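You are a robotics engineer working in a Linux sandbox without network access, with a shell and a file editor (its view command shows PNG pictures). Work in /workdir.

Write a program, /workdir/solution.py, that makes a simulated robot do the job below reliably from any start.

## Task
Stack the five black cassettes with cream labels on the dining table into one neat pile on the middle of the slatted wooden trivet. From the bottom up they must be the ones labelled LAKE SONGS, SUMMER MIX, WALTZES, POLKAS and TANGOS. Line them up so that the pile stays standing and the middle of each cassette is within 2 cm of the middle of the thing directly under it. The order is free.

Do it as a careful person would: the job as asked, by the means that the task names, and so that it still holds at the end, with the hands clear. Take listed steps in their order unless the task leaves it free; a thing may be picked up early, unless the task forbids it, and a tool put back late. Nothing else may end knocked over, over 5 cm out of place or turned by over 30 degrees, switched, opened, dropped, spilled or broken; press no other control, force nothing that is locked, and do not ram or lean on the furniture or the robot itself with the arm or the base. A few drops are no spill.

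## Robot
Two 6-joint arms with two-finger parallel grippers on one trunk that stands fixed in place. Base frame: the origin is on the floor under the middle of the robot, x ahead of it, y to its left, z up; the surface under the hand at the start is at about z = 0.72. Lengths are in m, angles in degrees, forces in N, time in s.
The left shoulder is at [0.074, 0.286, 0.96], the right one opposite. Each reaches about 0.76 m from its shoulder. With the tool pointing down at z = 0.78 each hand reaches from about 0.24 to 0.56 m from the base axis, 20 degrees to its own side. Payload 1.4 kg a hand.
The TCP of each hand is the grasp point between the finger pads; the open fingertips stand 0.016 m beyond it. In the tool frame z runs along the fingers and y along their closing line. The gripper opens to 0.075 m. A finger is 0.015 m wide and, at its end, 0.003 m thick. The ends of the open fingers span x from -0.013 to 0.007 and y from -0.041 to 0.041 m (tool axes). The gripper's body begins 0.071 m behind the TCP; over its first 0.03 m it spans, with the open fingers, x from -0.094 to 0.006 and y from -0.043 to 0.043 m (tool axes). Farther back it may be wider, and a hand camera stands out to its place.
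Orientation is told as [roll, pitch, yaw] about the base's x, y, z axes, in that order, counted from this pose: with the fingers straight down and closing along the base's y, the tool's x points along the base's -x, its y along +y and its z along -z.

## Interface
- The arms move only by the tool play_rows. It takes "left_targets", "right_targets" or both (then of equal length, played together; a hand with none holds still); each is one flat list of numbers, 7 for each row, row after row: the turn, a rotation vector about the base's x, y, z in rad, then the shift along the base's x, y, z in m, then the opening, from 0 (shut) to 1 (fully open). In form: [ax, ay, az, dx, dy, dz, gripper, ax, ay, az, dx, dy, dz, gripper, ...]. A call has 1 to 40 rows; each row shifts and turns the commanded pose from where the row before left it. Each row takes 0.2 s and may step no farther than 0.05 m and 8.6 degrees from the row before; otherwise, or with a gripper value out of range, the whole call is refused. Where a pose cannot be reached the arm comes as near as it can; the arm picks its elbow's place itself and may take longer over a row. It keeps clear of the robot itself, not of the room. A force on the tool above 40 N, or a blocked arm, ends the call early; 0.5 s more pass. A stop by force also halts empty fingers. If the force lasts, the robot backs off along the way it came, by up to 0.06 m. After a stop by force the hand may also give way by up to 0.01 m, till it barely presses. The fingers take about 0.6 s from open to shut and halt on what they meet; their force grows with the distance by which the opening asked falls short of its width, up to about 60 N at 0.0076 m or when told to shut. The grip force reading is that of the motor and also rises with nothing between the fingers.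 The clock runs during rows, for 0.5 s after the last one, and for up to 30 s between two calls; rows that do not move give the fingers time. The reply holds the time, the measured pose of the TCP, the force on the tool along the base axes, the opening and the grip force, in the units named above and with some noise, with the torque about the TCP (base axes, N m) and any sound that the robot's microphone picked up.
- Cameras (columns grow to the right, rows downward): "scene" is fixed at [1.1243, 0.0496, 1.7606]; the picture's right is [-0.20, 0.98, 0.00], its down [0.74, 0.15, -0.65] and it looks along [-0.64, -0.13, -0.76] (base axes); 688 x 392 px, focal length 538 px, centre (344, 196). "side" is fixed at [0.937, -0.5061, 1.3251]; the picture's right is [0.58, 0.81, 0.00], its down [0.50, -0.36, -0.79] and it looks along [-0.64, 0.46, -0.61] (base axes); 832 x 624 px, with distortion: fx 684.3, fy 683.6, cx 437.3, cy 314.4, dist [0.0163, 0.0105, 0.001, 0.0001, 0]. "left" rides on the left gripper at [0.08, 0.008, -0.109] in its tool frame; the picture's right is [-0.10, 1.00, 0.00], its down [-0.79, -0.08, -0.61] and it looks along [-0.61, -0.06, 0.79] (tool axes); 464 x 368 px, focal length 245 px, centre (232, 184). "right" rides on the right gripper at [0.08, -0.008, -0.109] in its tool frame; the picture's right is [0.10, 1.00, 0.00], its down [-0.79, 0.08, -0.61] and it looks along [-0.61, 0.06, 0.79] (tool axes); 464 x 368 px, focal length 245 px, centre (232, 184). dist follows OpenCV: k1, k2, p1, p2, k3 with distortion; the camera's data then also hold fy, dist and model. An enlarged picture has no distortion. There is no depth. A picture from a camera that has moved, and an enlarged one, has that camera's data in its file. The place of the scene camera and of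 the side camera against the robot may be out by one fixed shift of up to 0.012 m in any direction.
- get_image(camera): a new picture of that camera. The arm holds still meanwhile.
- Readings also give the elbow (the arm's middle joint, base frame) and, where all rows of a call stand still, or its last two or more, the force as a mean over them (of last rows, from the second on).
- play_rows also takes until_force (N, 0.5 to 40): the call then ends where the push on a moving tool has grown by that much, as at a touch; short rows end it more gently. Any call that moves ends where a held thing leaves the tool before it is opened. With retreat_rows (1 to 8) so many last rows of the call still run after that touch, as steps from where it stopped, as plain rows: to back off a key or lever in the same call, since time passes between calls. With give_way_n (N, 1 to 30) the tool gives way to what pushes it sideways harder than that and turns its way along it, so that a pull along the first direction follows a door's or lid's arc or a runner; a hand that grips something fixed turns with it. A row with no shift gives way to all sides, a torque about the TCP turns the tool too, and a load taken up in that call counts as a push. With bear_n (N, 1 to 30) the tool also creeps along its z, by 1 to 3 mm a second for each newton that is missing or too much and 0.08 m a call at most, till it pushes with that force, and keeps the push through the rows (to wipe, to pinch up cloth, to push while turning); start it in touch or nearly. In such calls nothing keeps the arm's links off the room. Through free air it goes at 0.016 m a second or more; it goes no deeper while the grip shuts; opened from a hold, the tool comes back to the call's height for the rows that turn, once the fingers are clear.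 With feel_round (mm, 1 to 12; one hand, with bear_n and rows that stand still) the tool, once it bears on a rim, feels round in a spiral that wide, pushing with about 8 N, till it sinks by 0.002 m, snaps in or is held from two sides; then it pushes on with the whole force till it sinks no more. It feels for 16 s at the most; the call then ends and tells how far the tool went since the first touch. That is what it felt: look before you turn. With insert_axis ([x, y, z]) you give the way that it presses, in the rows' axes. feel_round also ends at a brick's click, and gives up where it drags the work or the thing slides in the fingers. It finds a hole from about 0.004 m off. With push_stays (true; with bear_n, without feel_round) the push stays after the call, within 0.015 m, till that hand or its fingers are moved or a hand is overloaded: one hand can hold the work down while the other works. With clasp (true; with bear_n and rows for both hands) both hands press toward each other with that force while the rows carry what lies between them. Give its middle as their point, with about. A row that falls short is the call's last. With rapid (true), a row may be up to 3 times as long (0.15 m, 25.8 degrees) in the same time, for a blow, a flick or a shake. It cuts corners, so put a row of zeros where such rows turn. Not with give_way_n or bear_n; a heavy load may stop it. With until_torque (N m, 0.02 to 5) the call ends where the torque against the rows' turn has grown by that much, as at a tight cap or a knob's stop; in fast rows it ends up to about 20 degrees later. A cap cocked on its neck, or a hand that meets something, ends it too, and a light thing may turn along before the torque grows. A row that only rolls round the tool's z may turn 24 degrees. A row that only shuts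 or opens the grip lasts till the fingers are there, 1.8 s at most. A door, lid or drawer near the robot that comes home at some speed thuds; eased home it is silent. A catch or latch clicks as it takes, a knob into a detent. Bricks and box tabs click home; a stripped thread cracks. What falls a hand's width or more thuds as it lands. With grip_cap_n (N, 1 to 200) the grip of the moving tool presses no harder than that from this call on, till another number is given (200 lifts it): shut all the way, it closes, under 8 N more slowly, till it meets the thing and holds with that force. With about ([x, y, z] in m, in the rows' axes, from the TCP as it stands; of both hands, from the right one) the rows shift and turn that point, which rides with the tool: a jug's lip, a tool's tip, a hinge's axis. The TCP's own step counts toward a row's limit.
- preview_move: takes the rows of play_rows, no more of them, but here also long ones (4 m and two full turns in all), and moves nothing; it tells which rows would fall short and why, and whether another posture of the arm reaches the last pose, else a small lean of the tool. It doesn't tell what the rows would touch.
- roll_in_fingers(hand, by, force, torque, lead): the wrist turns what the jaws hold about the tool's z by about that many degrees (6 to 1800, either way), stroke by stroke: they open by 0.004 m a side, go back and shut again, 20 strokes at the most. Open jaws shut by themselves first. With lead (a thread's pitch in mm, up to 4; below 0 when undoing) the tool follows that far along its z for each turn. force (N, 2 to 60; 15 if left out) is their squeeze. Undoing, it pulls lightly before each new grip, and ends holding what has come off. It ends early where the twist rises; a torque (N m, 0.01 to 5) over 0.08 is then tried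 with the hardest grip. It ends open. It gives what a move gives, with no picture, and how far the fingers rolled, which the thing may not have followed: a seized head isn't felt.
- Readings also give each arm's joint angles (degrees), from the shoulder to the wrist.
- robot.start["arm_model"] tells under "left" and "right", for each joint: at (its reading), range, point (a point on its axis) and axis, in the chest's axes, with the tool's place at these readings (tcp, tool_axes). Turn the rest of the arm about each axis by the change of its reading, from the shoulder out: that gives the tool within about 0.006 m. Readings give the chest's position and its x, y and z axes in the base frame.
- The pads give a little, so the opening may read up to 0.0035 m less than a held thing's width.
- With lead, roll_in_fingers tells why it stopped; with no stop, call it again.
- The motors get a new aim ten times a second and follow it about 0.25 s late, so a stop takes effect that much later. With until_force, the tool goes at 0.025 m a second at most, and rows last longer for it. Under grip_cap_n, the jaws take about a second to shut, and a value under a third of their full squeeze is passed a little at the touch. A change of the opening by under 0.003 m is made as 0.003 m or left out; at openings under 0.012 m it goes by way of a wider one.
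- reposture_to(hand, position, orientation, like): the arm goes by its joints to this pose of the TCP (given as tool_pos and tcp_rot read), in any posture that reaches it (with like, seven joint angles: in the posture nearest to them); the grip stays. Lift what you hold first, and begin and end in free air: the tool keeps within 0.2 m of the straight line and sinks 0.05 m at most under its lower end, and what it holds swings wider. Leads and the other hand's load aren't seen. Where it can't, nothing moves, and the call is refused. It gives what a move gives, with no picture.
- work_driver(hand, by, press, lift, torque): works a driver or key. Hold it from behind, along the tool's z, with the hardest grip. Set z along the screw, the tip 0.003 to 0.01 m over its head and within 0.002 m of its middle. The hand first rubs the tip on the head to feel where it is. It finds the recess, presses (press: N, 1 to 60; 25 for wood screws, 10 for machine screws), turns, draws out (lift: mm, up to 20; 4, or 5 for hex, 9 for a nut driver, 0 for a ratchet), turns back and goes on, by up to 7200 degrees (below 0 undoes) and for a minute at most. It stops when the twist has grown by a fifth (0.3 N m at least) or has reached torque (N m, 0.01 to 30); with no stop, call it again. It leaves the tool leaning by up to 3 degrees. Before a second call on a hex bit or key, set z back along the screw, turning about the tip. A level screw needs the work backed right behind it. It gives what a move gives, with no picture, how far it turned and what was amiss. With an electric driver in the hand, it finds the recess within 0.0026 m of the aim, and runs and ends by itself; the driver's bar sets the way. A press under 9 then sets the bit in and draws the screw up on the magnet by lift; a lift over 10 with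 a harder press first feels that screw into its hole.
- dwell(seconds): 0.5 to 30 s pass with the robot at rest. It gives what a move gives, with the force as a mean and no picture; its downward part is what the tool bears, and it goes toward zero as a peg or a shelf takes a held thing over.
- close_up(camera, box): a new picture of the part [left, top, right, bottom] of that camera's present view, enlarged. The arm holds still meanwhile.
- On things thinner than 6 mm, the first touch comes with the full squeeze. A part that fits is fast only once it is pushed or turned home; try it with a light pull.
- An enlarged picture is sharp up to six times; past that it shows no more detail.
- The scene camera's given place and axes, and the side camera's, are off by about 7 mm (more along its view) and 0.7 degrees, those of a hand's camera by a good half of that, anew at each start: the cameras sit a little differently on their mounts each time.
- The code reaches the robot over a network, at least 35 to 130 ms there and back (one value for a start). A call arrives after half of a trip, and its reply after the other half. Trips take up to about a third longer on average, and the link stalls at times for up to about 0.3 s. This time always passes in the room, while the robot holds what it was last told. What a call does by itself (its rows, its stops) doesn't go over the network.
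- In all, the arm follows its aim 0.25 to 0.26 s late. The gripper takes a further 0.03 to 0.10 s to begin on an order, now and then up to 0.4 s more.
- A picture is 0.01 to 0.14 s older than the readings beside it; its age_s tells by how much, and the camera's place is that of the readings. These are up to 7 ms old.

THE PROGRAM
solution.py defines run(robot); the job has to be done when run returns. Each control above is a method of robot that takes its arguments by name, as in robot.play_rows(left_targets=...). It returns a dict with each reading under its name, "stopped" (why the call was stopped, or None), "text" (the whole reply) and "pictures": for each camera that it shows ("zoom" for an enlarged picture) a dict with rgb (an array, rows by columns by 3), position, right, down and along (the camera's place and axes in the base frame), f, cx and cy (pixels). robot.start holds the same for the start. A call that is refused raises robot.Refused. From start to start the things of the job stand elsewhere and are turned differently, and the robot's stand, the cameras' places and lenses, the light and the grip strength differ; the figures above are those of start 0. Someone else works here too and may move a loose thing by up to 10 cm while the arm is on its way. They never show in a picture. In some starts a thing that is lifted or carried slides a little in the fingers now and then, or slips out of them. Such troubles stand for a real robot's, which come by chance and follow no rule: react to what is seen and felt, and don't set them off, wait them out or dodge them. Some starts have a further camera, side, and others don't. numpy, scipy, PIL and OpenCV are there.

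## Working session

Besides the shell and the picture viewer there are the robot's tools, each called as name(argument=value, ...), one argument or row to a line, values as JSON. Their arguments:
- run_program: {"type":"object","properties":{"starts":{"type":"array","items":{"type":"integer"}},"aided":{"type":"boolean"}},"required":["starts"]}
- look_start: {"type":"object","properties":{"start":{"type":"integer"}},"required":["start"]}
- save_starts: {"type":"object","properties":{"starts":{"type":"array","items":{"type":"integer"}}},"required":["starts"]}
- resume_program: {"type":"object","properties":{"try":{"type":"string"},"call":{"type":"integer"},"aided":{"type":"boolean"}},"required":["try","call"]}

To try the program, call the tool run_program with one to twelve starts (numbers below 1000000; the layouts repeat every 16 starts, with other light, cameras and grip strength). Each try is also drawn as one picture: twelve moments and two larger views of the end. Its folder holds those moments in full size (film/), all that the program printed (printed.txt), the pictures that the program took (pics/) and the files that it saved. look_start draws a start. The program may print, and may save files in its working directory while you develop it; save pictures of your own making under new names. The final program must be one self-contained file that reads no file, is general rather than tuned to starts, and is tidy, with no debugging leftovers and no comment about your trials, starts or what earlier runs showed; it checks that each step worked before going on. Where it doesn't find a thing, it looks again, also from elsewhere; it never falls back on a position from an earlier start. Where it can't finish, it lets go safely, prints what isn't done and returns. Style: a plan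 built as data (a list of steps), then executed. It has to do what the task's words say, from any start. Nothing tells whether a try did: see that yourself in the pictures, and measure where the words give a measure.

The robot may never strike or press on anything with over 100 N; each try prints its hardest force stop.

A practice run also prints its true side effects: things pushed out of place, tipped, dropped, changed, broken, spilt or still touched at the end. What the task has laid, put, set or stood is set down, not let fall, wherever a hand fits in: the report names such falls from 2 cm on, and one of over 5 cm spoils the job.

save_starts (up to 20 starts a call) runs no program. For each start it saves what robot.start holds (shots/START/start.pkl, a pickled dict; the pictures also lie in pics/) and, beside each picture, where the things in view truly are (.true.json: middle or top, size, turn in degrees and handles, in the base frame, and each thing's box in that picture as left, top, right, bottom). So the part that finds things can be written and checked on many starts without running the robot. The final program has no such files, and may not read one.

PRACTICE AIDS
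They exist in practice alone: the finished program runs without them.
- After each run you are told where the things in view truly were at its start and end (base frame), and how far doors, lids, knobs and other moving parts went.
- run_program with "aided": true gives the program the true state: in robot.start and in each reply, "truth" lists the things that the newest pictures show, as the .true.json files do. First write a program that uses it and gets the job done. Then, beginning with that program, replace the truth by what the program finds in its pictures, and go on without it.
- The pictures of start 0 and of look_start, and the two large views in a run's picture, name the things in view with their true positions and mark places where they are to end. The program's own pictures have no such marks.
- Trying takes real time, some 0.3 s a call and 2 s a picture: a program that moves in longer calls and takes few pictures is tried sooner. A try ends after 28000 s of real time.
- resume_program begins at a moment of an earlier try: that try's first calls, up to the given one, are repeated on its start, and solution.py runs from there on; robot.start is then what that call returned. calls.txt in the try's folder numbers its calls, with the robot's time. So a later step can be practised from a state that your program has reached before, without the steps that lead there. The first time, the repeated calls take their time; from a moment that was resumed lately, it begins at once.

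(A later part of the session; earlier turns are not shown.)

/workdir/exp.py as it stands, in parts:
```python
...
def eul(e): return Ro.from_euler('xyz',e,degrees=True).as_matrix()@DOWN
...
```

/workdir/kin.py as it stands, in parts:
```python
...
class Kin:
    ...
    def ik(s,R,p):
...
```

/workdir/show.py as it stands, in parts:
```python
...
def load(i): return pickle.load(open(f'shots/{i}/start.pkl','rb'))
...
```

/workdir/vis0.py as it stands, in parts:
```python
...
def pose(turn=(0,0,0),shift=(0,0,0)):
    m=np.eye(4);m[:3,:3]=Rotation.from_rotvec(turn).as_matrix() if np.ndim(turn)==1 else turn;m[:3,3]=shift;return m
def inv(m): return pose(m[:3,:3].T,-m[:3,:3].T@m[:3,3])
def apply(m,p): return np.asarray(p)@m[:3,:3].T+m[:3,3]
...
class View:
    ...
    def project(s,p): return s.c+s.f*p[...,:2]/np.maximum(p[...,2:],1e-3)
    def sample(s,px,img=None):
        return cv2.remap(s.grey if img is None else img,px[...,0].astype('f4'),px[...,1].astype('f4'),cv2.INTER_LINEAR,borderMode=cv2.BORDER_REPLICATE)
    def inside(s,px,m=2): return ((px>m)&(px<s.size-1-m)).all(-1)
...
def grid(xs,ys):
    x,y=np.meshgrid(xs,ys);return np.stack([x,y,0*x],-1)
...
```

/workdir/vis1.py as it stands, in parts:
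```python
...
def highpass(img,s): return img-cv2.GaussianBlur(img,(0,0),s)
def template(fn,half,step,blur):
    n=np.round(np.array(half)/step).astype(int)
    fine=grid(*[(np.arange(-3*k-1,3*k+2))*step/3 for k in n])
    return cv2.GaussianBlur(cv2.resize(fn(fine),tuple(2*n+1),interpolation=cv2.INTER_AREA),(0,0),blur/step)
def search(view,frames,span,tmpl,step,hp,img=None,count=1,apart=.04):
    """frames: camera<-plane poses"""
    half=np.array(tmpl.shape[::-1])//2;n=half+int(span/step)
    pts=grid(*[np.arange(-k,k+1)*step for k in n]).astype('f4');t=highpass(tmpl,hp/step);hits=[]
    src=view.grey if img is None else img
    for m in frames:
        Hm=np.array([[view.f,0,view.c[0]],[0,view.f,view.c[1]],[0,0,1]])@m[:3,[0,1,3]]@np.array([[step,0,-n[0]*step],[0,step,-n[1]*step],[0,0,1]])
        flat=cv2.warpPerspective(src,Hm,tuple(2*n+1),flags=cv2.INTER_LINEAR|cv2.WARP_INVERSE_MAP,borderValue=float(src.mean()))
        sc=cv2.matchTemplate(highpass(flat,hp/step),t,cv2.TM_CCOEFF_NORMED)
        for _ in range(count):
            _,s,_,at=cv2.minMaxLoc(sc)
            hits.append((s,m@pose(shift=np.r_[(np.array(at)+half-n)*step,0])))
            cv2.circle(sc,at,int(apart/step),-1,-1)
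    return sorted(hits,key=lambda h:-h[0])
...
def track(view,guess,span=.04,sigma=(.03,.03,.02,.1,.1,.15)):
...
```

```bash
cd /workdir; cat > t5.py <<'E'
from kin import *;import pickle,glob,cv2
from exp import eul
np.set_printoptions(suppress=True,linewidth=200)
ims=[]
for f in sorted(glob.glob('runs/00[45]_*/log.pkl')):
  D=pickle.load(open(f,'rb'))
  for h in('left','right'):
    k=Kin(D['start']['arm_model'][h],np.array([0,0,.96]));prev=None;E=[];S=[]
    for l in D['log']:
        if l['kind']=='go' and l['h']==h:
            qc=k.ik(l['R'],l['p'])[1];qr=k.ik(eul(l['r'][h+'_tcp_rot']),np.array(l['r'][h+'_tool_pos']))[1]
            if prev is not None:E.append(qr-qc);S.append(qc-prev)
            prev=qc
    E=np.array(E);S=np.array(S)
    up=[np.median(E[S[:,j]>2,j]) if (S[:,j]>2).any() else np.nan for j in range(6)];dn=[np.median(E[S[:,j]<-2,j]) if (S[:,j]<-2).any() else np.nan for j in range(6)]
    if h=='left' or True: print(f[14:16],h[0],'up',np.round(up,2),'down',np.round(dn,2))
  ims+= [l['pic']['rgb'][60:310,:,::-1] for l in D['log'] if l['kind']=='pic' and l['tag']=='tips']
cv2.imwrite('pics/a.png',np.vstack([np.hstack(ims[j:j+4]) for j in range(0,16,4)]))
E
python3 t5.py
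```

```text
17 l up [-0.16 -0.62  0.03 -0.34 -0.31 -0.49] down [0.26 0.29 0.76 0.07 0.56 0.27]
17 r up [-0.21 -0.66 -0.19 -0.57 -0.54 -0.12] down [0.27 0.05 0.68 0.15 0.18 0.53]
18 l up [-0.36 -0.82  0.09 -0.21 -0.36 -0.59] down [ 0.07  0.92  0.67  0.1   0.55 -0.  ]
18 r up [-0.16 -0.05 -0.19 -0.42 -0.5  -0.34] down [ 0.17 -0.55  0.64  0.03  0.36  0.21]
19 l up [-0.11 -0.69 -0.08 -0.29 -0.38 -0.3 ] down [0.29 0.25 0.53 0.17 0.36 0.34]
19 r up [-0.1  -0.4  -0.26 -0.32 -0.53 -0.31] down [ 0.09 -0.44  0.41 -0.01  0.22  0.43]
20 l up [-0.33 -0.48  0.11 -0.08 -0.2  -0.56] down [ 0.27  0.76 -0.1   0.44  0.35 -0.02]
20 r up [-0.1  -0.38  0.16 -0.17 -0.45 -0.51] down [0.12 0.13 0.69 0.25 0.35 0.24]
21 l up [-0.26 -0.37 -0.4  -0.11 -0.32 -0.35] down [ 0.56  0.75 -0.87  0.4   0.54 -0.37]
21 r up [-0.07 -0.63  0.39 -0.17 -0.41 -0.35] down [ 0.25 -0.37  0.5  -0.5   0.26  0.42]
22 l up [-0.36 -0.61  0.49 -0.25 -0.44 -0.61] down [ 0.21  0.01  0.29 -0.12  0.56 -0.21]
22 r up [-0.2  -0.76  0.15 -0.67 -0.66  0.24] down [ 0.36 -0.06  0.52  0.09  0.3   0.41]
23 l up [-0.18 -0.25 -0.3   0.05 -0.19 -0.22] down [ 0.14 -0.14 -0.54  0.5   0.55  0.31]
23 r up [-0.29 -0.55  0.16 -0.   -0.58 -0.32] down [ 0.01 -0.52  0.24  0.1   0.3   0.  ]
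24 l up [-0.23 -1.07  0.41 -0.48 -0.2  -0.35] down [0.2  0.5  1.76 0.   0.54 0.34]
24 r up [-0.11 -0.66 -0.29 -0.34 -0.42 -0.07] down [ 0.38 -0.68  0.55 -0.02  0.34  0.58]
16 l up [-0.16 -0.55 -0.24 -0.26 -0.13 -0.1 ] down [0.53 0.72 0.84 0.23 0.43 0.21]
16 r up [ 0.02 -0.63 -0.11 -0.36 -0.6  -0.17] down [ 0.36 -0.79  0.81  0.11  0.31  0.85]
25 l up [-0.43 -0.62  0.28 -0.54 -0.19 -0.62] down [-0.09  0.25  1.58  0.04  0.58 -0.09]
25 r up [-0.15 -0.33 -0.09 -0.41 -0.29  0.16] down [0.27 0.28 0.81 0.16 0.14 0.19]
26 l up [-0.23 -0.71  0.17 -0.71 -0.35 -0.37] down [-0.1   0.64  0.94  0.15  0.64  0.13]
26 r up [-0.07 -0.76 -0.09 -0.11 -0.57 -0.25] down [ 0.15 -0.51  0.34  0.11  0.39  0.65]
27 l up [-0.42 -0.77  0.32 -0.69 -0.3  -0.67] down [-0.12 -0.05  1.13  0.16  0.5   0.04]
27 r up [ 0.07 -0.97  0.68 -0.32 -0.63 -0.07] down [ 0.28 -0.08  0.52 -0.24  0.22  0.82]
28 l up [-0.1  -0.51  0.25 -0.33 -0.33 -0.41] down [ 0.2  -0.56  0.75  0.01  0.44  0.49]
28 r up [-0.16 -0.66 -0.56 -0.41 -0.41 -0.12] down [0.1  0.55 0.4  0.58 0.44 0.06]
29 l up [-0.43 -0.77  0.23 -0.27 -0.23 -0.6 ] down [-0.15  0.4   0.68  0.12  0.62  0.06]
29 r up [-0.1  -0.64 -0.3  -0.41 -0.58 -0.32] down [ 0.25 -0.02  0.51  0.38  0.25  0.06]
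30 l up [-0.07 -0.56 -0.06 -0.01 -0.24 -0.19] down [ 0.38 -0.01  0.4   0.15  0.7   0.25]
30 r up [-0.19 -0.93  0.39 -0.38 -0.38 -0.25] down [ 0.1  -0.54  0.55  0.19  0.24  0.4 ]
31 l up [-0.13 -1.12  0.54 -0.79 -0.31 -0.47] down [0.18 0.35 1.89 0.23 0.41 0.23]
31 r up [-0.29 -0.68 -0.02 -0.22 -0.25 -0.4 ] down [ 0.09 -0.37  0.44  0.24  0.33  0.15]
```

View /workdir/pics/a.png

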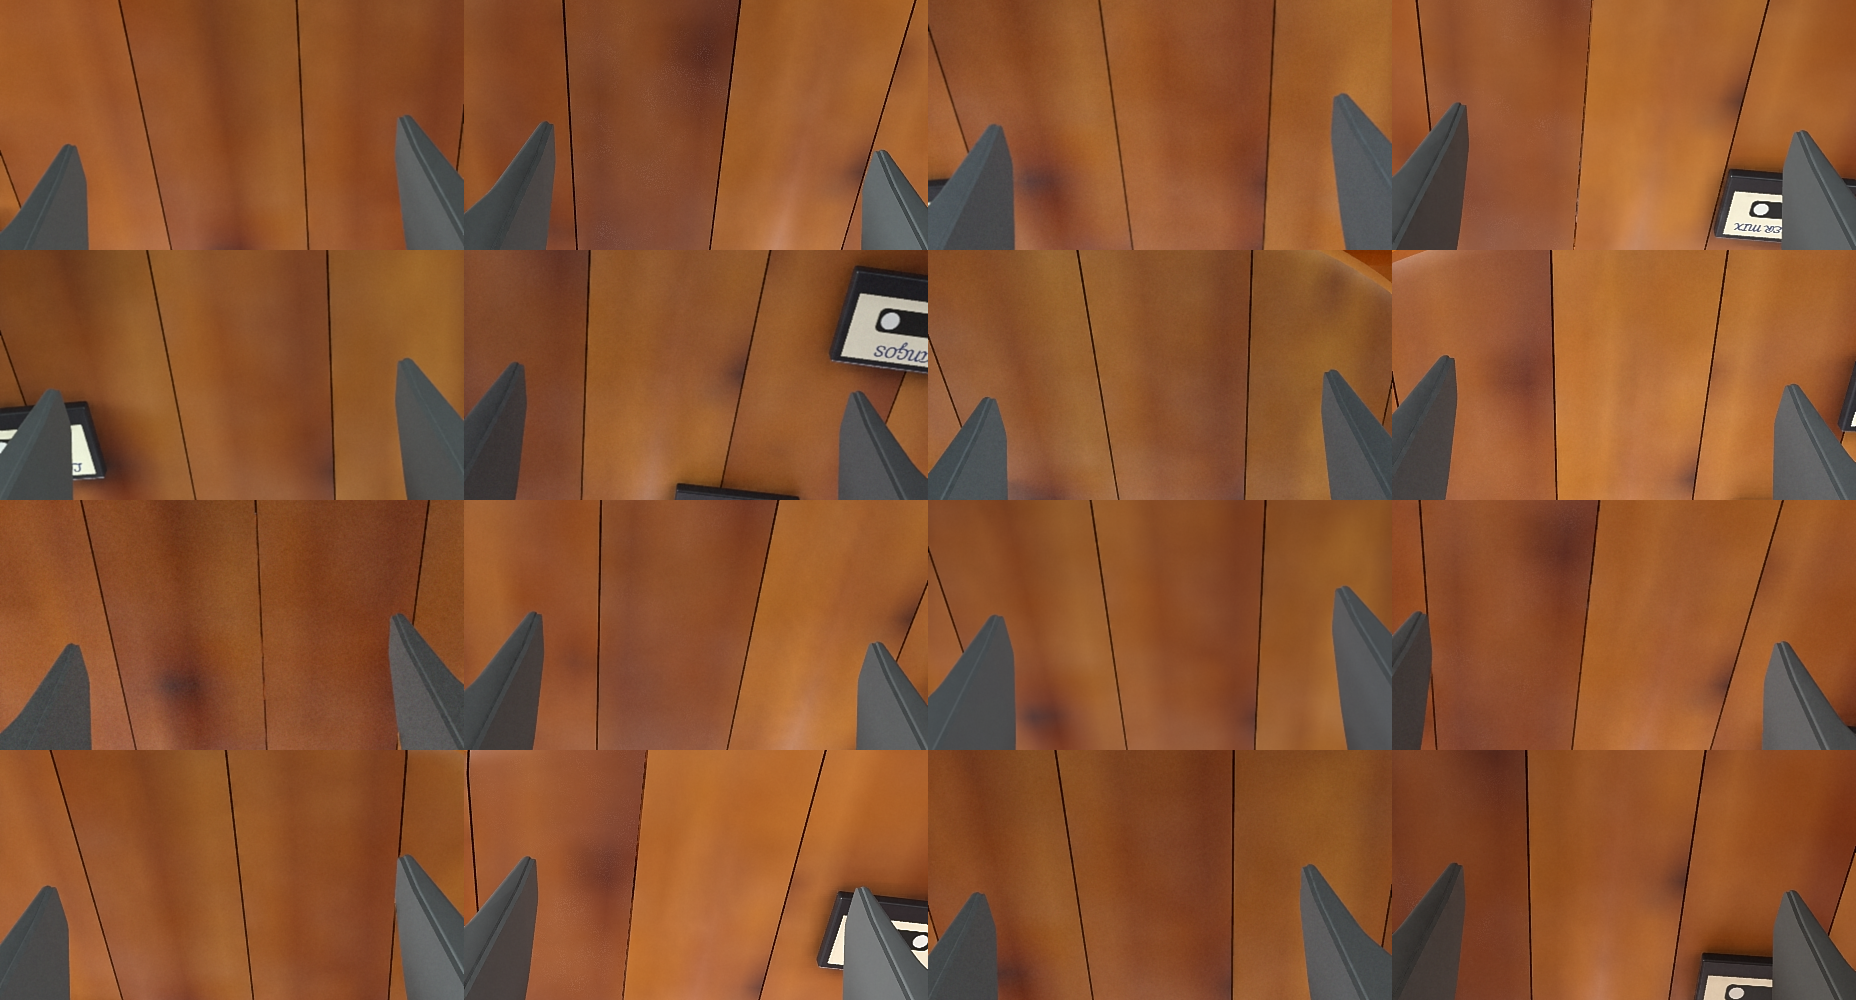

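```bash
cd /workdir; cat > t6.py <<'E'
from vis1 import *;import pickle,glob
from exp import eul
np.set_printoptions(suppress=True,linewidth=200)
ap={};shape={};cams={}
for f in sorted(glob.glob('runs/00[45]_*/log.pkl')):
  D=pickle.load(open(f,'rb'))
  for l in D['log']:
    if l['kind']!='pic' or l['tag']!='tips':continue
    v=View(l['pic']);h=l['h'];T=pose(eul(l['r'][h+'_tcp_rot']),l['r'][h+'_tool_pos']);cam=inv(T)@v.pose;cams.setdefault(h,[]).append(cam)
    c=cv2.GaussianBlur(v.rgb.astype('f4'),(0,0),.7);w=(c[...,0]-c[...,2]);mid=.5*np.median(w)
    n,lab=cv2.connectedComponents((w<mid*.9).astype('u1'))
    for sg in(-1,1):
        seed=v.project(apply(inv(cam),[[-.003,sg*.043,-.015]]))[0].astype(int);seed=np.clip(seed,0,v.size-1)
        m=cv2.morphologyEx((lab==lab[seed[1],seed[0]]).astype('u1'),cv2.MORPH_OPEN,np.ones((4,4)))
        ys,xs=np.nonzero(m);top=ys.min();a=np.array([xs[ys<top+4].mean(),top])
        patch=cv2.getRectSubPix(m.astype('f4'),(161,201),(a[0],a[1]+80))
        ap.setdefault((h,sg),[]).append(a);shape.setdefault((h,sg),[]).append(patch)
ims=[]
for (h,sg),A in ap.items():
    S=np.array(shape[h,sg]);med=np.median(S,0);ok=np.abs(S-med)[:,:70].mean((1,2))<.03;A=np.array(A)[ok];a=A.mean(0)
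    cam=np.mean(cams[h],0);print(h,sg,ok.sum(),a,A.std(0));ims.append(S[ok].mean(0))
    def ray(px): return cam[:3,:3]@np.r_[(px-v.c)/v.f,1]
    r=ray(a-[0,.5]);print('  apex',np.round((cam[:3,3]+r*(.016-cam[2,3])/r[2])*1e3,1))
    for row in(3,6,12,20,30,40,55,70,90):
        line=med[20+row];xs=np.nonzero(line>.5)[0];e=[xs.min()-.5,xs.max()+.5][::sg]
        pi,po=[a+[x-80,row] for x in e];ri,ro=ray(pi),ray(po)
        print('  ',row,'inner',np.round((cam[:3,3]+ri*(sg*.0375-cam[1,3])/ri[1])*1e3,1),'inner@z',np.round((cam[:3,3]+ri*(.014-cam[2,3])/ri[2])*1e3,1),'outer',np.round((cam[:3,3]+ro*(.005-cam[0,3])/ro[0])*1e3,1))
for h in cams:print(h,np.round(np.mean(cams[h],0),4))
cv2.imwrite('pics/a.png',cv2.resize(np.hstack(ims)*255,None,fx=2,fy=2))
E
python3 t6.py
```

```text
left -1 13 [ 62.69449845 196.        ] [12.32067404  9.47872111]
  apex [  6.4 -38.7  16. ]
   3 inner [  4.7 -37.5  16.9] inner@z [  6.5 -36.5  14. ] outer [  5. -41.  17.]
   6 inner [  3.8 -37.5  17. ] inner@z [  5.6 -36.4  14. ] outer [  5.  -41.2  15.7]
   12 inner [  2.1 -37.5  17.1] inner@z [  4.  -36.4  14. ] outer [  5.  -41.6  13.2]
   20 inner [ -0.5 -37.5  17.5] inner@z [  1.7 -36.2  14. ] outer [  5.  -42.2  10. ]
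   30 inner [ -3.4 -37.5  17.5] inner@z [ -1.1 -36.2  14. ] outer [  5.  -42.9   6.2]
   40 inner [ -5.9 -37.5  16.8] inner@z [ -4.  -36.5  14. ] outer [  5.  -43.5   2.5]
   55 inner [ -8.8 -37.5  14.5] inner@z [ -8.4 -37.3  14. ] outer [  5.  -44.7  -2.7]
   70 inner [-11.1 -37.5  11.5] inner@z [-13.  -38.4  14. ] outer [  5.  -50.9  -7. ]
   90 inner [-14.6 -37.5   8.2] inner@z [-19.4 -39.8  14. ] outer [  5.  -48.8 -13.6]
left 1 14 [402.10835572 167.92857143] [11.92198558 10.08863778]
  apex [ 6.1 39.  16. ]
   3 inner [ 5.1 37.5 16.5] inner@z [ 6.6 36.9 14. ] outer [ 5.  40.8 16.1]
   6 inner [ 3.9 37.5 17.2] inner@z [ 5.8 36.7 14. ] outer [ 5.  40.9 14.8]
   12 inner [ 2.  37.5 17.8] inner@z [ 4.3 36.6 14. ] outer [ 5.  41.4 12.1]
   20 inner [ 0.1 37.5 17.3] inner@z [ 2.2 36.7 14. ] outer [ 5.  42.1  8.6]
   30 inner [-2.8 37.5 17.6] inner@z [-0.5 36.6 14. ] outer [ 5.  42.8  4.4]
   40 inner [-5.2 37.5 17. ] inner@z [-3.2 36.8 14. ] outer [ 5.  43.6  0.5]
   55 inner [-8.1 37.5 14.9] inner@z [-7.5 37.3 14. ] outer [ 5.  44.5 -5.1]
   70 inner [-10.4  37.5  12. ] inner@z [-11.9  38.   14. ] outer [  5.   48.6 -10.7]
   90 inner [-13.8  37.5   8.7] inner@z [-18.1  38.8  14. ] outer [  5.   46.8 -16.7]
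right -1 14 [ 61.28073175 174.5       ] [12.00543146 12.65334513]
  apex [  3.7 -39.2  16. ]
   3 inner [  3.2 -37.5  15.6] inner@z [  4.2 -37.1  14. ] outer [  5.  -40.   12.1]
   6 inner [  1.9 -37.5  16.4] inner@z [  3.4 -36.9  14. ] outer [  5.  -40.1  10.8]
   12 inner [ -0.  -37.5  17. ] inner@z [  1.8 -36.8  14. ] outer [  5.  -40.6   8.2]
   20 inner [ -1.9 -37.5  16.4] inner@z [ -0.3 -36.9  14. ] outer [  5.  -41.1   4.9]
   30 inner [ -4.9 -37.5  16.8] inner@z [ -3.  -36.9  14. ] outer [  5.  -41.8   0.9]
   40 inner [ -7.3 -37.5  16.1] inner@z [ -5.9 -37.   14. ] outer [  5.  -42.7  -3. ]
   55 inner [-10.3 -37.5  14.1] inner@z [-10.2 -37.5  14. ] outer [  5.  -43.8  -8.4]
   70 inner [-12.5 -37.5  11.1] inner@z [-14.8 -38.2  14. ] outer [  5.  -47.9 -13.9]
   90 inner [-15.9 -37.5   7.7] inner@z [-21.1 -39.1  14. ] outer [  5.  -46.1 -19.8]
right 1 10 [398.20994533 203.        ] [10.20971197  3.94968353]
  apex [ 3.7 39.2 16. ]
   3 inner [ 2.8 37.5 15.6] inner@z [ 3.8 36.9 14. ] outer [ 5.  39.8 12.6]
   6 inner [ 1.9 37.5 15.6] inner@z [ 2.9 36.9 14. ] outer [ 5.  40.  11.3]
   12 inner [ 0.1 37.5 15.8] inner@z [ 1.2 36.9 14. ] outer [ 5.  40.4  8.9]
   20 inner [-2.  37.5 15.5] inner@z [-1. 37. 14.] outer [ 5.  41.1  5.8]
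   30 inner [-5.  37.5 15.5] inner@z [-4. 37. 14.] outer [ 5.  42.   2.2]
   40 inner [-7.5 37.5 14.8] inner@z [-6.9 37.2 14. ] outer [ 5.  42.6 -1.4]
   55 inner [-10.4  37.5  12.5] inner@z [-11.5  38.1  14. ] outer [ 5.  43.6 -6.5]
   70 inner [-12.7  37.5   9.5] inner@z [-16.2  39.2  14. ] outer [  5.   44.3 -11.3]
   90 inner [-16.2  37.5   6.2] inner@z [-22.7  40.6  14. ] outer [  5.   47.7 -17.1]
left [[-0.0976 -0.7874 -0.6087  0.0801]
 [ 0.9952 -0.0776 -0.0593  0.0078]
 [-0.0005 -0.6115  0.7912 -0.1086]
 [ 0.      0.      0.      1.    ]]
right [[ 0.0977 -0.7873 -0.6088  0.0801]
 [ 0.9952  0.0771  0.0601 -0.0078]
 [-0.0004 -0.6118  0.791  -0.1097]
 [ 0.      0.      0.      1.    ]][ WARN:0@0.381] global loadsave.cpp:1063 imwrite_ Unsupported depth image for selected encoder is fallbacked to CV_8U.
```

```bash
cd /workdir; cat > t7.py <<'E'
from vis1 import *;import pickle,glob,time
np.set_printoptions(suppress=True,linewidth=200)
CT2=template(pattern,(.048,.030),.002,.0015)
def slats(p):
    x,y=p[...,0],p[...,1]
    gap=(np.abs(x)<.078)&(np.abs(y)<.060)&(np.abs((x+.0071)%.0142-.0071)<.0032)
    return (1-gap).astype('f4')
TT2=template(slats,(.10,.076),.002,.0015);TT1=template(slats,(.105,.08),.001,.001)
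def peaks(hits,apart,n):
    keep=[]
    for s,m in hits:
        if all(np.linalg.norm(m[:3,3]-k[:3,3])>apart for _,k in keep):keep.append((s,m))
        if len(keep)==n:break
    return keep
texts={};TEXT=grid(np.arange(-.043,.0431,.00025),np.arange(.0240,.0044,-.00025))
for f in sorted(glob.glob('runs/00[45]_*/log.pkl')):
  D=pickle.load(open(f,'rb'));T=D['truth']
  for cam in('scene','side'):
    P={l['tag']:l['pic'] for l in D['log'] if l['kind']=='pic' and l['cam']==cam}
    v=View(P['wide']);t0=time.time();I=inv(v.pose)
    hits=peaks(search(v,[I@pose([0,0,a],[.5,0,.731]) for a in np.radians(np.arange(0,360,10))],.55,CT2,.002,.006,count=5),.05,7)
    sc=[];fa=[]
    for s,m in hits:
        w=v.pose@m;d=min(np.linalg.norm(w[:2,3]-t['centre'][:2]) for t in T[:5]);(sc if d<.04 else fa).append(round(s,2))
    t1=time.time();L=np.log(v.rgb[...,0].astype('f4')+20)
    th=peaks(search(v,[I@pose([0,0,a],[.5,0,.724]) for a in np.radians(np.arange(0,180,3))],.4,TT2,.002,.006,img=L),.1,2)
    w=v.pose@th[0][1];t2=time.time()
    err=[];ws=[]
    for i in range(5):
        if ('zoom',i) not in P:continue
        z=View(P['zoom',i]);W=pose([0,0,-np.pi/2],[*T[i]['centre'][:2],.731])
        q,s,m,inl,rms,bl,sd=track(z,W,sigma=(.1,.1,.1,1,1,1));ww=z.pose@m
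        if q<.6 or inl<.8:print('   weak',i,q,inl)
        ws.append(ww);texts.setdefault(i,[]).append((z.sample(z.project(apply(m,TEXT)),z.rgb[...,0].astype('f4')),z.f/m[2,3]))
    C=np.array([x[:3,3] for x in ws]);Tc=np.array([T[i]['centre'] for i in range(5) if ('zoom',i) in P])+[0,0,.006]
    Rr=Rotation.align_vectors(Tc-Tc.mean(0),C-C.mean(0))[0].as_matrix();fix=pose(Rr,Tc.mean(0)-Rr@C.mean(0))
    res=(apply(fix,C)-Tc)*1e3;tilt=[np.degrees(np.arccos((fix@x)[2,2])) for x in ws];o=''
    if ('zoom',5) in P:
        z=View(P['zoom',5]);z.pose=fix@z.pose;w=fix@w;y0=np.arctan2(w[1,0],w[0,0]);L=np.log(cv2.GaussianBlur(z.rgb[...,0].astype('f4'),(0,0),1)+20)
        hh=search(z,[inv(z.pose)@pose([0,0,y0+a],[*w[:2,3],.724]) for a in np.radians(np.arange(-4,4.1,1))],.035,TT1,.001,.008,img=L,count=2,apart=.008)
        pk=peaks(hh,.008,2);e=inv(pose([0,0,np.radians(T[5]['yaw'])],T[5]['centre']))@z.pose@pk[0][1]
        o='fine %.2f %.2f'%(pk[0][0],pk[1][0])+str(np.round(e[:2,3]*1e3,1))+' %.1f'%((np.degrees(np.arctan2(e[1,0],e[0,0]))+90)%180-90)
    print(f[14:16],cam[:4],min(sc),len(sc),max(fa),'| off',np.round((C-Tc).mean(0)*1e3),'res %.1f tilt %.1f'%(np.abs(res).max(),max(tilt)),'| tv %.2f %.2f'%(th[0][0],th[1][0]),o,'%.1f %.1f'%(t1-t0,t2-t1))
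pickle.dump(texts,open('texts.pkl','wb'))
E
python3 t7.py
```

```text
17 scen 0.84 4 1.0 | off [-6.  5. 10.] res 1.6 tilt 0.3 | tv 0.72 0.57 fine 0.82 0.77[-1.   2.3] 0.3 0.2 0.2
17 side 0.85 4 1.0 | off [-13.  10.   6.] res 1.5 tilt 0.2 | tv 0.77 0.32 fine 0.78 0.73[-1.5  4.3] 0.0 0.2 0.2
18 scen 0.85 3 1.0 | off [-13. -13.   1.] res 2.3 tilt 0.2 | tv 1.00 0.37 fine 0.00 0.00[335.2 -32.4] -6.0 0.2 0.2
18 side 0.86 4 1.0 | off [-11.  -0.  -8.] res 2.7 tilt 0.3 | tv 0.83 0.30 fine 0.77 0.72[ 0.3 -2.7] 0.9 0.2 0.2
19 scen 0.84 5 0.92 | off [  2. -20.  -6.] res 2.8 tilt 0.3 | tv 0.73 0.70 fine 0.79 0.75[-0.5 -4.7] 0.5 0.2 0.2Traceback (most recent call last):
  File "/workdir/t7.py", line 43, in <module>
    print(f[14:16],cam[:4],min(sc),len(sc),max(fa),'| off',np.round((C-Tc).mean(0)*1e3),'res %.1f tilt %.1f'%(np.abs(res).max(),max(tilt)),'| tv %.2f %.2f'%(th[0][0],th[1][0]),o,'%.1f %.1f'%(t1-t0,t2-t1))
                           ~~~^^^^
ValueError: min() iterable argument is empty
```

```bash
cd /workdir; python3 - <<'E'
s=open('vis1.py').read()
s=s.replace("sc=cv2.matchTemplate(highpass(flat,hp/step),t,cv2.TM_CCOEFF_NORMED)",
"""flat=highpass(flat,hp/step);en=cv2.boxFilter(flat*flat,-1,t.shape[::-1])[half[1]:-half[1],half[0]:-half[0]]
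        sc=cv2.matchTemplate(flat,t,cv2.TM_CCORR)/(t.size*t.std()*np.sqrt(en+floor**2))""")
s=s.replace("count=1,apart=.04)","count=1,apart=.04,floor=4)").replace("t=highpass(tmpl,hp/step);","t=highpass(tmpl,hp/step);t=t-t.mean();").replace("borderValue=float(src.mean())","borderMode=cv2.BORDER_REPLICATE")
open('vis1.py','w').write(s)
s=open('t7.py').read()
s=s.replace("img=L","img=L,floor=.03").replace("<.0032)","<.0032)&(np.abs(np.abs(y)-.040)>.0025)").replace(".724]","ZT]").replace("CT2=","ZT=.7255\nCT2=",1)
open('t7.py','w').write(s)
E
python3 t7.py
```

```text
17 scen 0.82 5 0.58 | off [-6.  5. 10.] res 1.6 tilt 0.3 | tv 0.73 0.35 fine 0.88 0.81[0.  0.3] 0.3 0.2 0.2
17 side 0.82 5 0.42 | off [-13.  10.   6.] res 1.5 tilt 0.2 | tv 0.80 0.31 fine 0.82 0.76[-0.5  1.3] 0.0 0.2 0.2
18 scen 0.78 5 0.41 | off [-13. -13.   1.] res 2.3 tilt 0.2 | tv 0.86 0.26 fine 0.87 0.84[-0.6 -0.1] -0.0 0.2 0.2
18 side 0.84 5 0.44 | off [-11.  -0.  -8.] res 2.7 tilt 0.3 | tv 0.83 0.23 fine 0.80 0.73[ 0.3 -0.7] 0.9 0.2 0.2
19 scen 0.82 5 0.39 | off [  2. -20.  -6.] res 2.8 tilt 0.3 | tv 0.74 0.26 fine 0.82 0.75[-0.5 -1.7] 0.5 0.2 0.2
19 side 0.84 5 0.51 | off [ 5. -5. -1.] res 2.8 tilt 0.5 | tv 0.79 0.27 fine 0.83 0.77[ 0.3 -1.2] 0.6 0.2 0.2
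20 scen 0.87 5 0.45 | off [ -1. -10.   6.] res 1.8 tilt 0.5 | tv 0.83 0.28 fine 0.90 0.81[0.2 0.5] -0.1 0.2 0.2
20 side 0.55 5 0.48 | off [ 0. -0. -5.] res 2.8 tilt 0.3 | tv 0.85 0.25 fine 0.79 0.75[ 1.1 -0.2] -0.8 0.2 0.2
21 scen 0.82 5 0.4 | off [  3. -10.   5.] res 1.8 tilt 0.5 | tv 0.77 0.19 fine 0.85 0.79[0.  0.6] 0.1 0.2 0.2
21 side 0.69 5 0.48 | off [ -5. -15.  -0.] res 2.3 tilt 0.2 | tv 0.80 0.21 fine 0.86 0.80[ 0.8 -0.7] -1.1 0.2 0.2
22 scen 0.77 5 0.43 | off [14.  0.  5.] res 2.0 tilt 0.3 | tv 0.78 0.25 fine 0.86 0.83[0.  0.4] -0.4 0.2 0.2
22 side 0.87 5 0.61 | off [-4.  7. -1.] res 2.2 tilt 0.4 | tv 0.87 0.28 fine 0.88 0.80[0.7 0.4] -0.2 0.2 0.2
23 scen 0.79 5 0.41 | off [-2. -8.  2.] res 3.0 tilt 0.3 | tv 0.82 0.22  0.2 0.2
23 side 0.84 5 0.44 | off [ 4.  6. -2.] res 2.7 tilt 0.4 | tv 0.84 0.24 fine 0.85 0.78[ 0.5 -0.4] -0.9 0.2 0.2
24 scen 0.58 5 0.38 | off [ 3. -2. 20.] res 2.6 tilt 0.2 | tv 0.49 0.30 fine 0.85 0.79[-0.2 -0.2] 0.2 0.2 0.2
24 side 0.65 5 0.43 | off [-0. -4. 11.] res 2.8 tilt 0.1 | tv 0.70 0.24 fine 0.87 0.80[-0.4 -0.4] 0.1 0.2 0.2
16 scen 0.81 5 0.47 | off [-0.  1. 11.] res 2.9 tilt 0.4 | tv 0.79 0.23 fine 0.87 0.82[-0.3  0.4] -0.2 0.2 0.2
16 side 0.81 5 0.46 | off [ -2. -12.   4.] res 2.1 tilt 0.4 | tv 0.80 0.21 fine 0.85 0.78[0.5 0.3] -0.5 0.2 0.2
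25 scen 0.87 5 0.39 | off [  6. -17.  -2.] res 2.1 tilt 0.5 | tv 0.80 0.24 fine 0.85 0.79[ 0.1 -1.1] 0.3 0.2 0.2
25 side 0.81 5 0.56 | off [ -1.  -6. -10.] res 2.4 tilt 0.2 | tv 0.90 0.26 fine 0.85 0.80[-1.3 -0.5] 1.0 0.2 0.2Traceback (most recent call last):
  File "/workdir/t7.py", line 44, in <module>
    print(f[14:16],cam[:4],min(sc),len(sc),max(fa),'| off',np.round((C-Tc).mean(0)*1e3),'res %.1f tilt %.1f'%(np.abs(res).max(),max(tilt)),'| tv %.2f %.2f'%(th[0][0],th[1][0]),o,'%.1f %.1f'%(t1-t0,t2-t1))
                           ~~~^^^^
ValueError: min() iterable argument is empty
```

```bash
cd /workdir; sed -i 's/min(sc),len(sc),max(fa)/min(sc+[9]),len(sc),max(fa)/' t7.py; python3 t7.py | tail -14; python3 - <<'E'
import pickle,cv2,numpy as np
D=pickle.load(open('runs/005_start26/log.pkl','rb'))
P={l['tag']:l['pic'] for l in D['log'] if l['kind']=='pic' and l['cam']=='scene'}
cv2.imwrite('pics/a.png',np.hstack([P['wide']['rgb'],P['zoom',0]['rgb']])[...,::-1])
T=pickle.load(open('texts.pkl','rb'))
rows=[]
for i in range(5):
    rows.append(np.hstack([cv2.resize(t,(129,30),interpolation=cv2.INTER_AREA) for t,k in T[i][::2][:16]][:8]))
    rows.append(np.hstack([cv2.resize(t,(129,30),interpolation=cv2.INTER_AREA) for t,k in T[i][::2][-8:]]))
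cv2.imwrite('pics/b.png',np.vstack(rows).clip(0,255).astype('u1'))
E
```

```text
27 scen 0.8 5 0.45 | off [-4. -6. -1.] res 2.7 tilt 0.3 | tv 0.73 0.29 fine 0.80 0.77[-0.  -1.9] -0.5 0.2 0.2
27 side 0.85 5 0.44 | off [-7. -8. -2.] res 2.9 tilt 0.4 | tv 0.83 0.22 fine 0.87 0.82[ 0.2 -0.3] 0.2 0.2 0.2
28 scen 0.6 5 0.38 | off [ 5.  8. 15.] res 2.1 tilt 0.2 | tv 0.71 0.30 fine 0.86 0.79[0.2 0.2] 0.3 0.2 0.2
28 side 0.85 5 0.41 | off [-10.  -7.  -3.] res 2.6 tilt 0.2 | tv 0.85 0.22 fine 0.84 0.78[ 0.1 -2.1] 1.0 0.2 0.2
29 scen 0.81 5 0.4 | off [-9.  2. -0.] res 2.9 tilt 0.4 | tv 0.79 0.23 fine 0.85 0.80[0.4 0.8] -0.0 0.2 0.2
   weak 1 0.24869447946548462 0.10267857142857142
   weak 2 0.3321443498134613 0.19642857142857142
   weak 3 0.2730792760848999 0.0625
   weak 4 0.28260889649391174 0.08035714285714286
29 side 0.46 2 0.47 | off [ 16. -36. -25.] res 98.2 tilt 18.2 | tv 0.42 0.24 fine 0.39 0.39[-37.9 -28.1] -0.5 0.2 0.2
30 scen 0.69 5 0.48 | off [ 0. 10.  4.] res 2.4 tilt 0.2 | tv 0.82 0.27 fine 0.89 0.84[ 1.5 -0.5] 0.2 0.2 0.2
30 side 0.87 5 0.48 | off [ 2. -1. -9.] res 2.2 tilt 0.3 | tv 0.84 0.25 fine 0.88 0.81[0.7 0.5] -0.1 0.2 0.2
31 scen 0.76 2 0.75 | off [-21.  -7.  14.] res 2.8 tilt 0.3 | tv 0.63 0.26 fine 0.86 0.81[ 0.9 -0.8] 0.6 0.2 0.2
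31 side 0.81 5 0.41 | off [ 3. -0. -1.] res 2.4 tilt 0.3 | tv 0.83 0.25 fine 0.88 0.82[ 0.6 -0.7] 0.1 0.2 0.2
```

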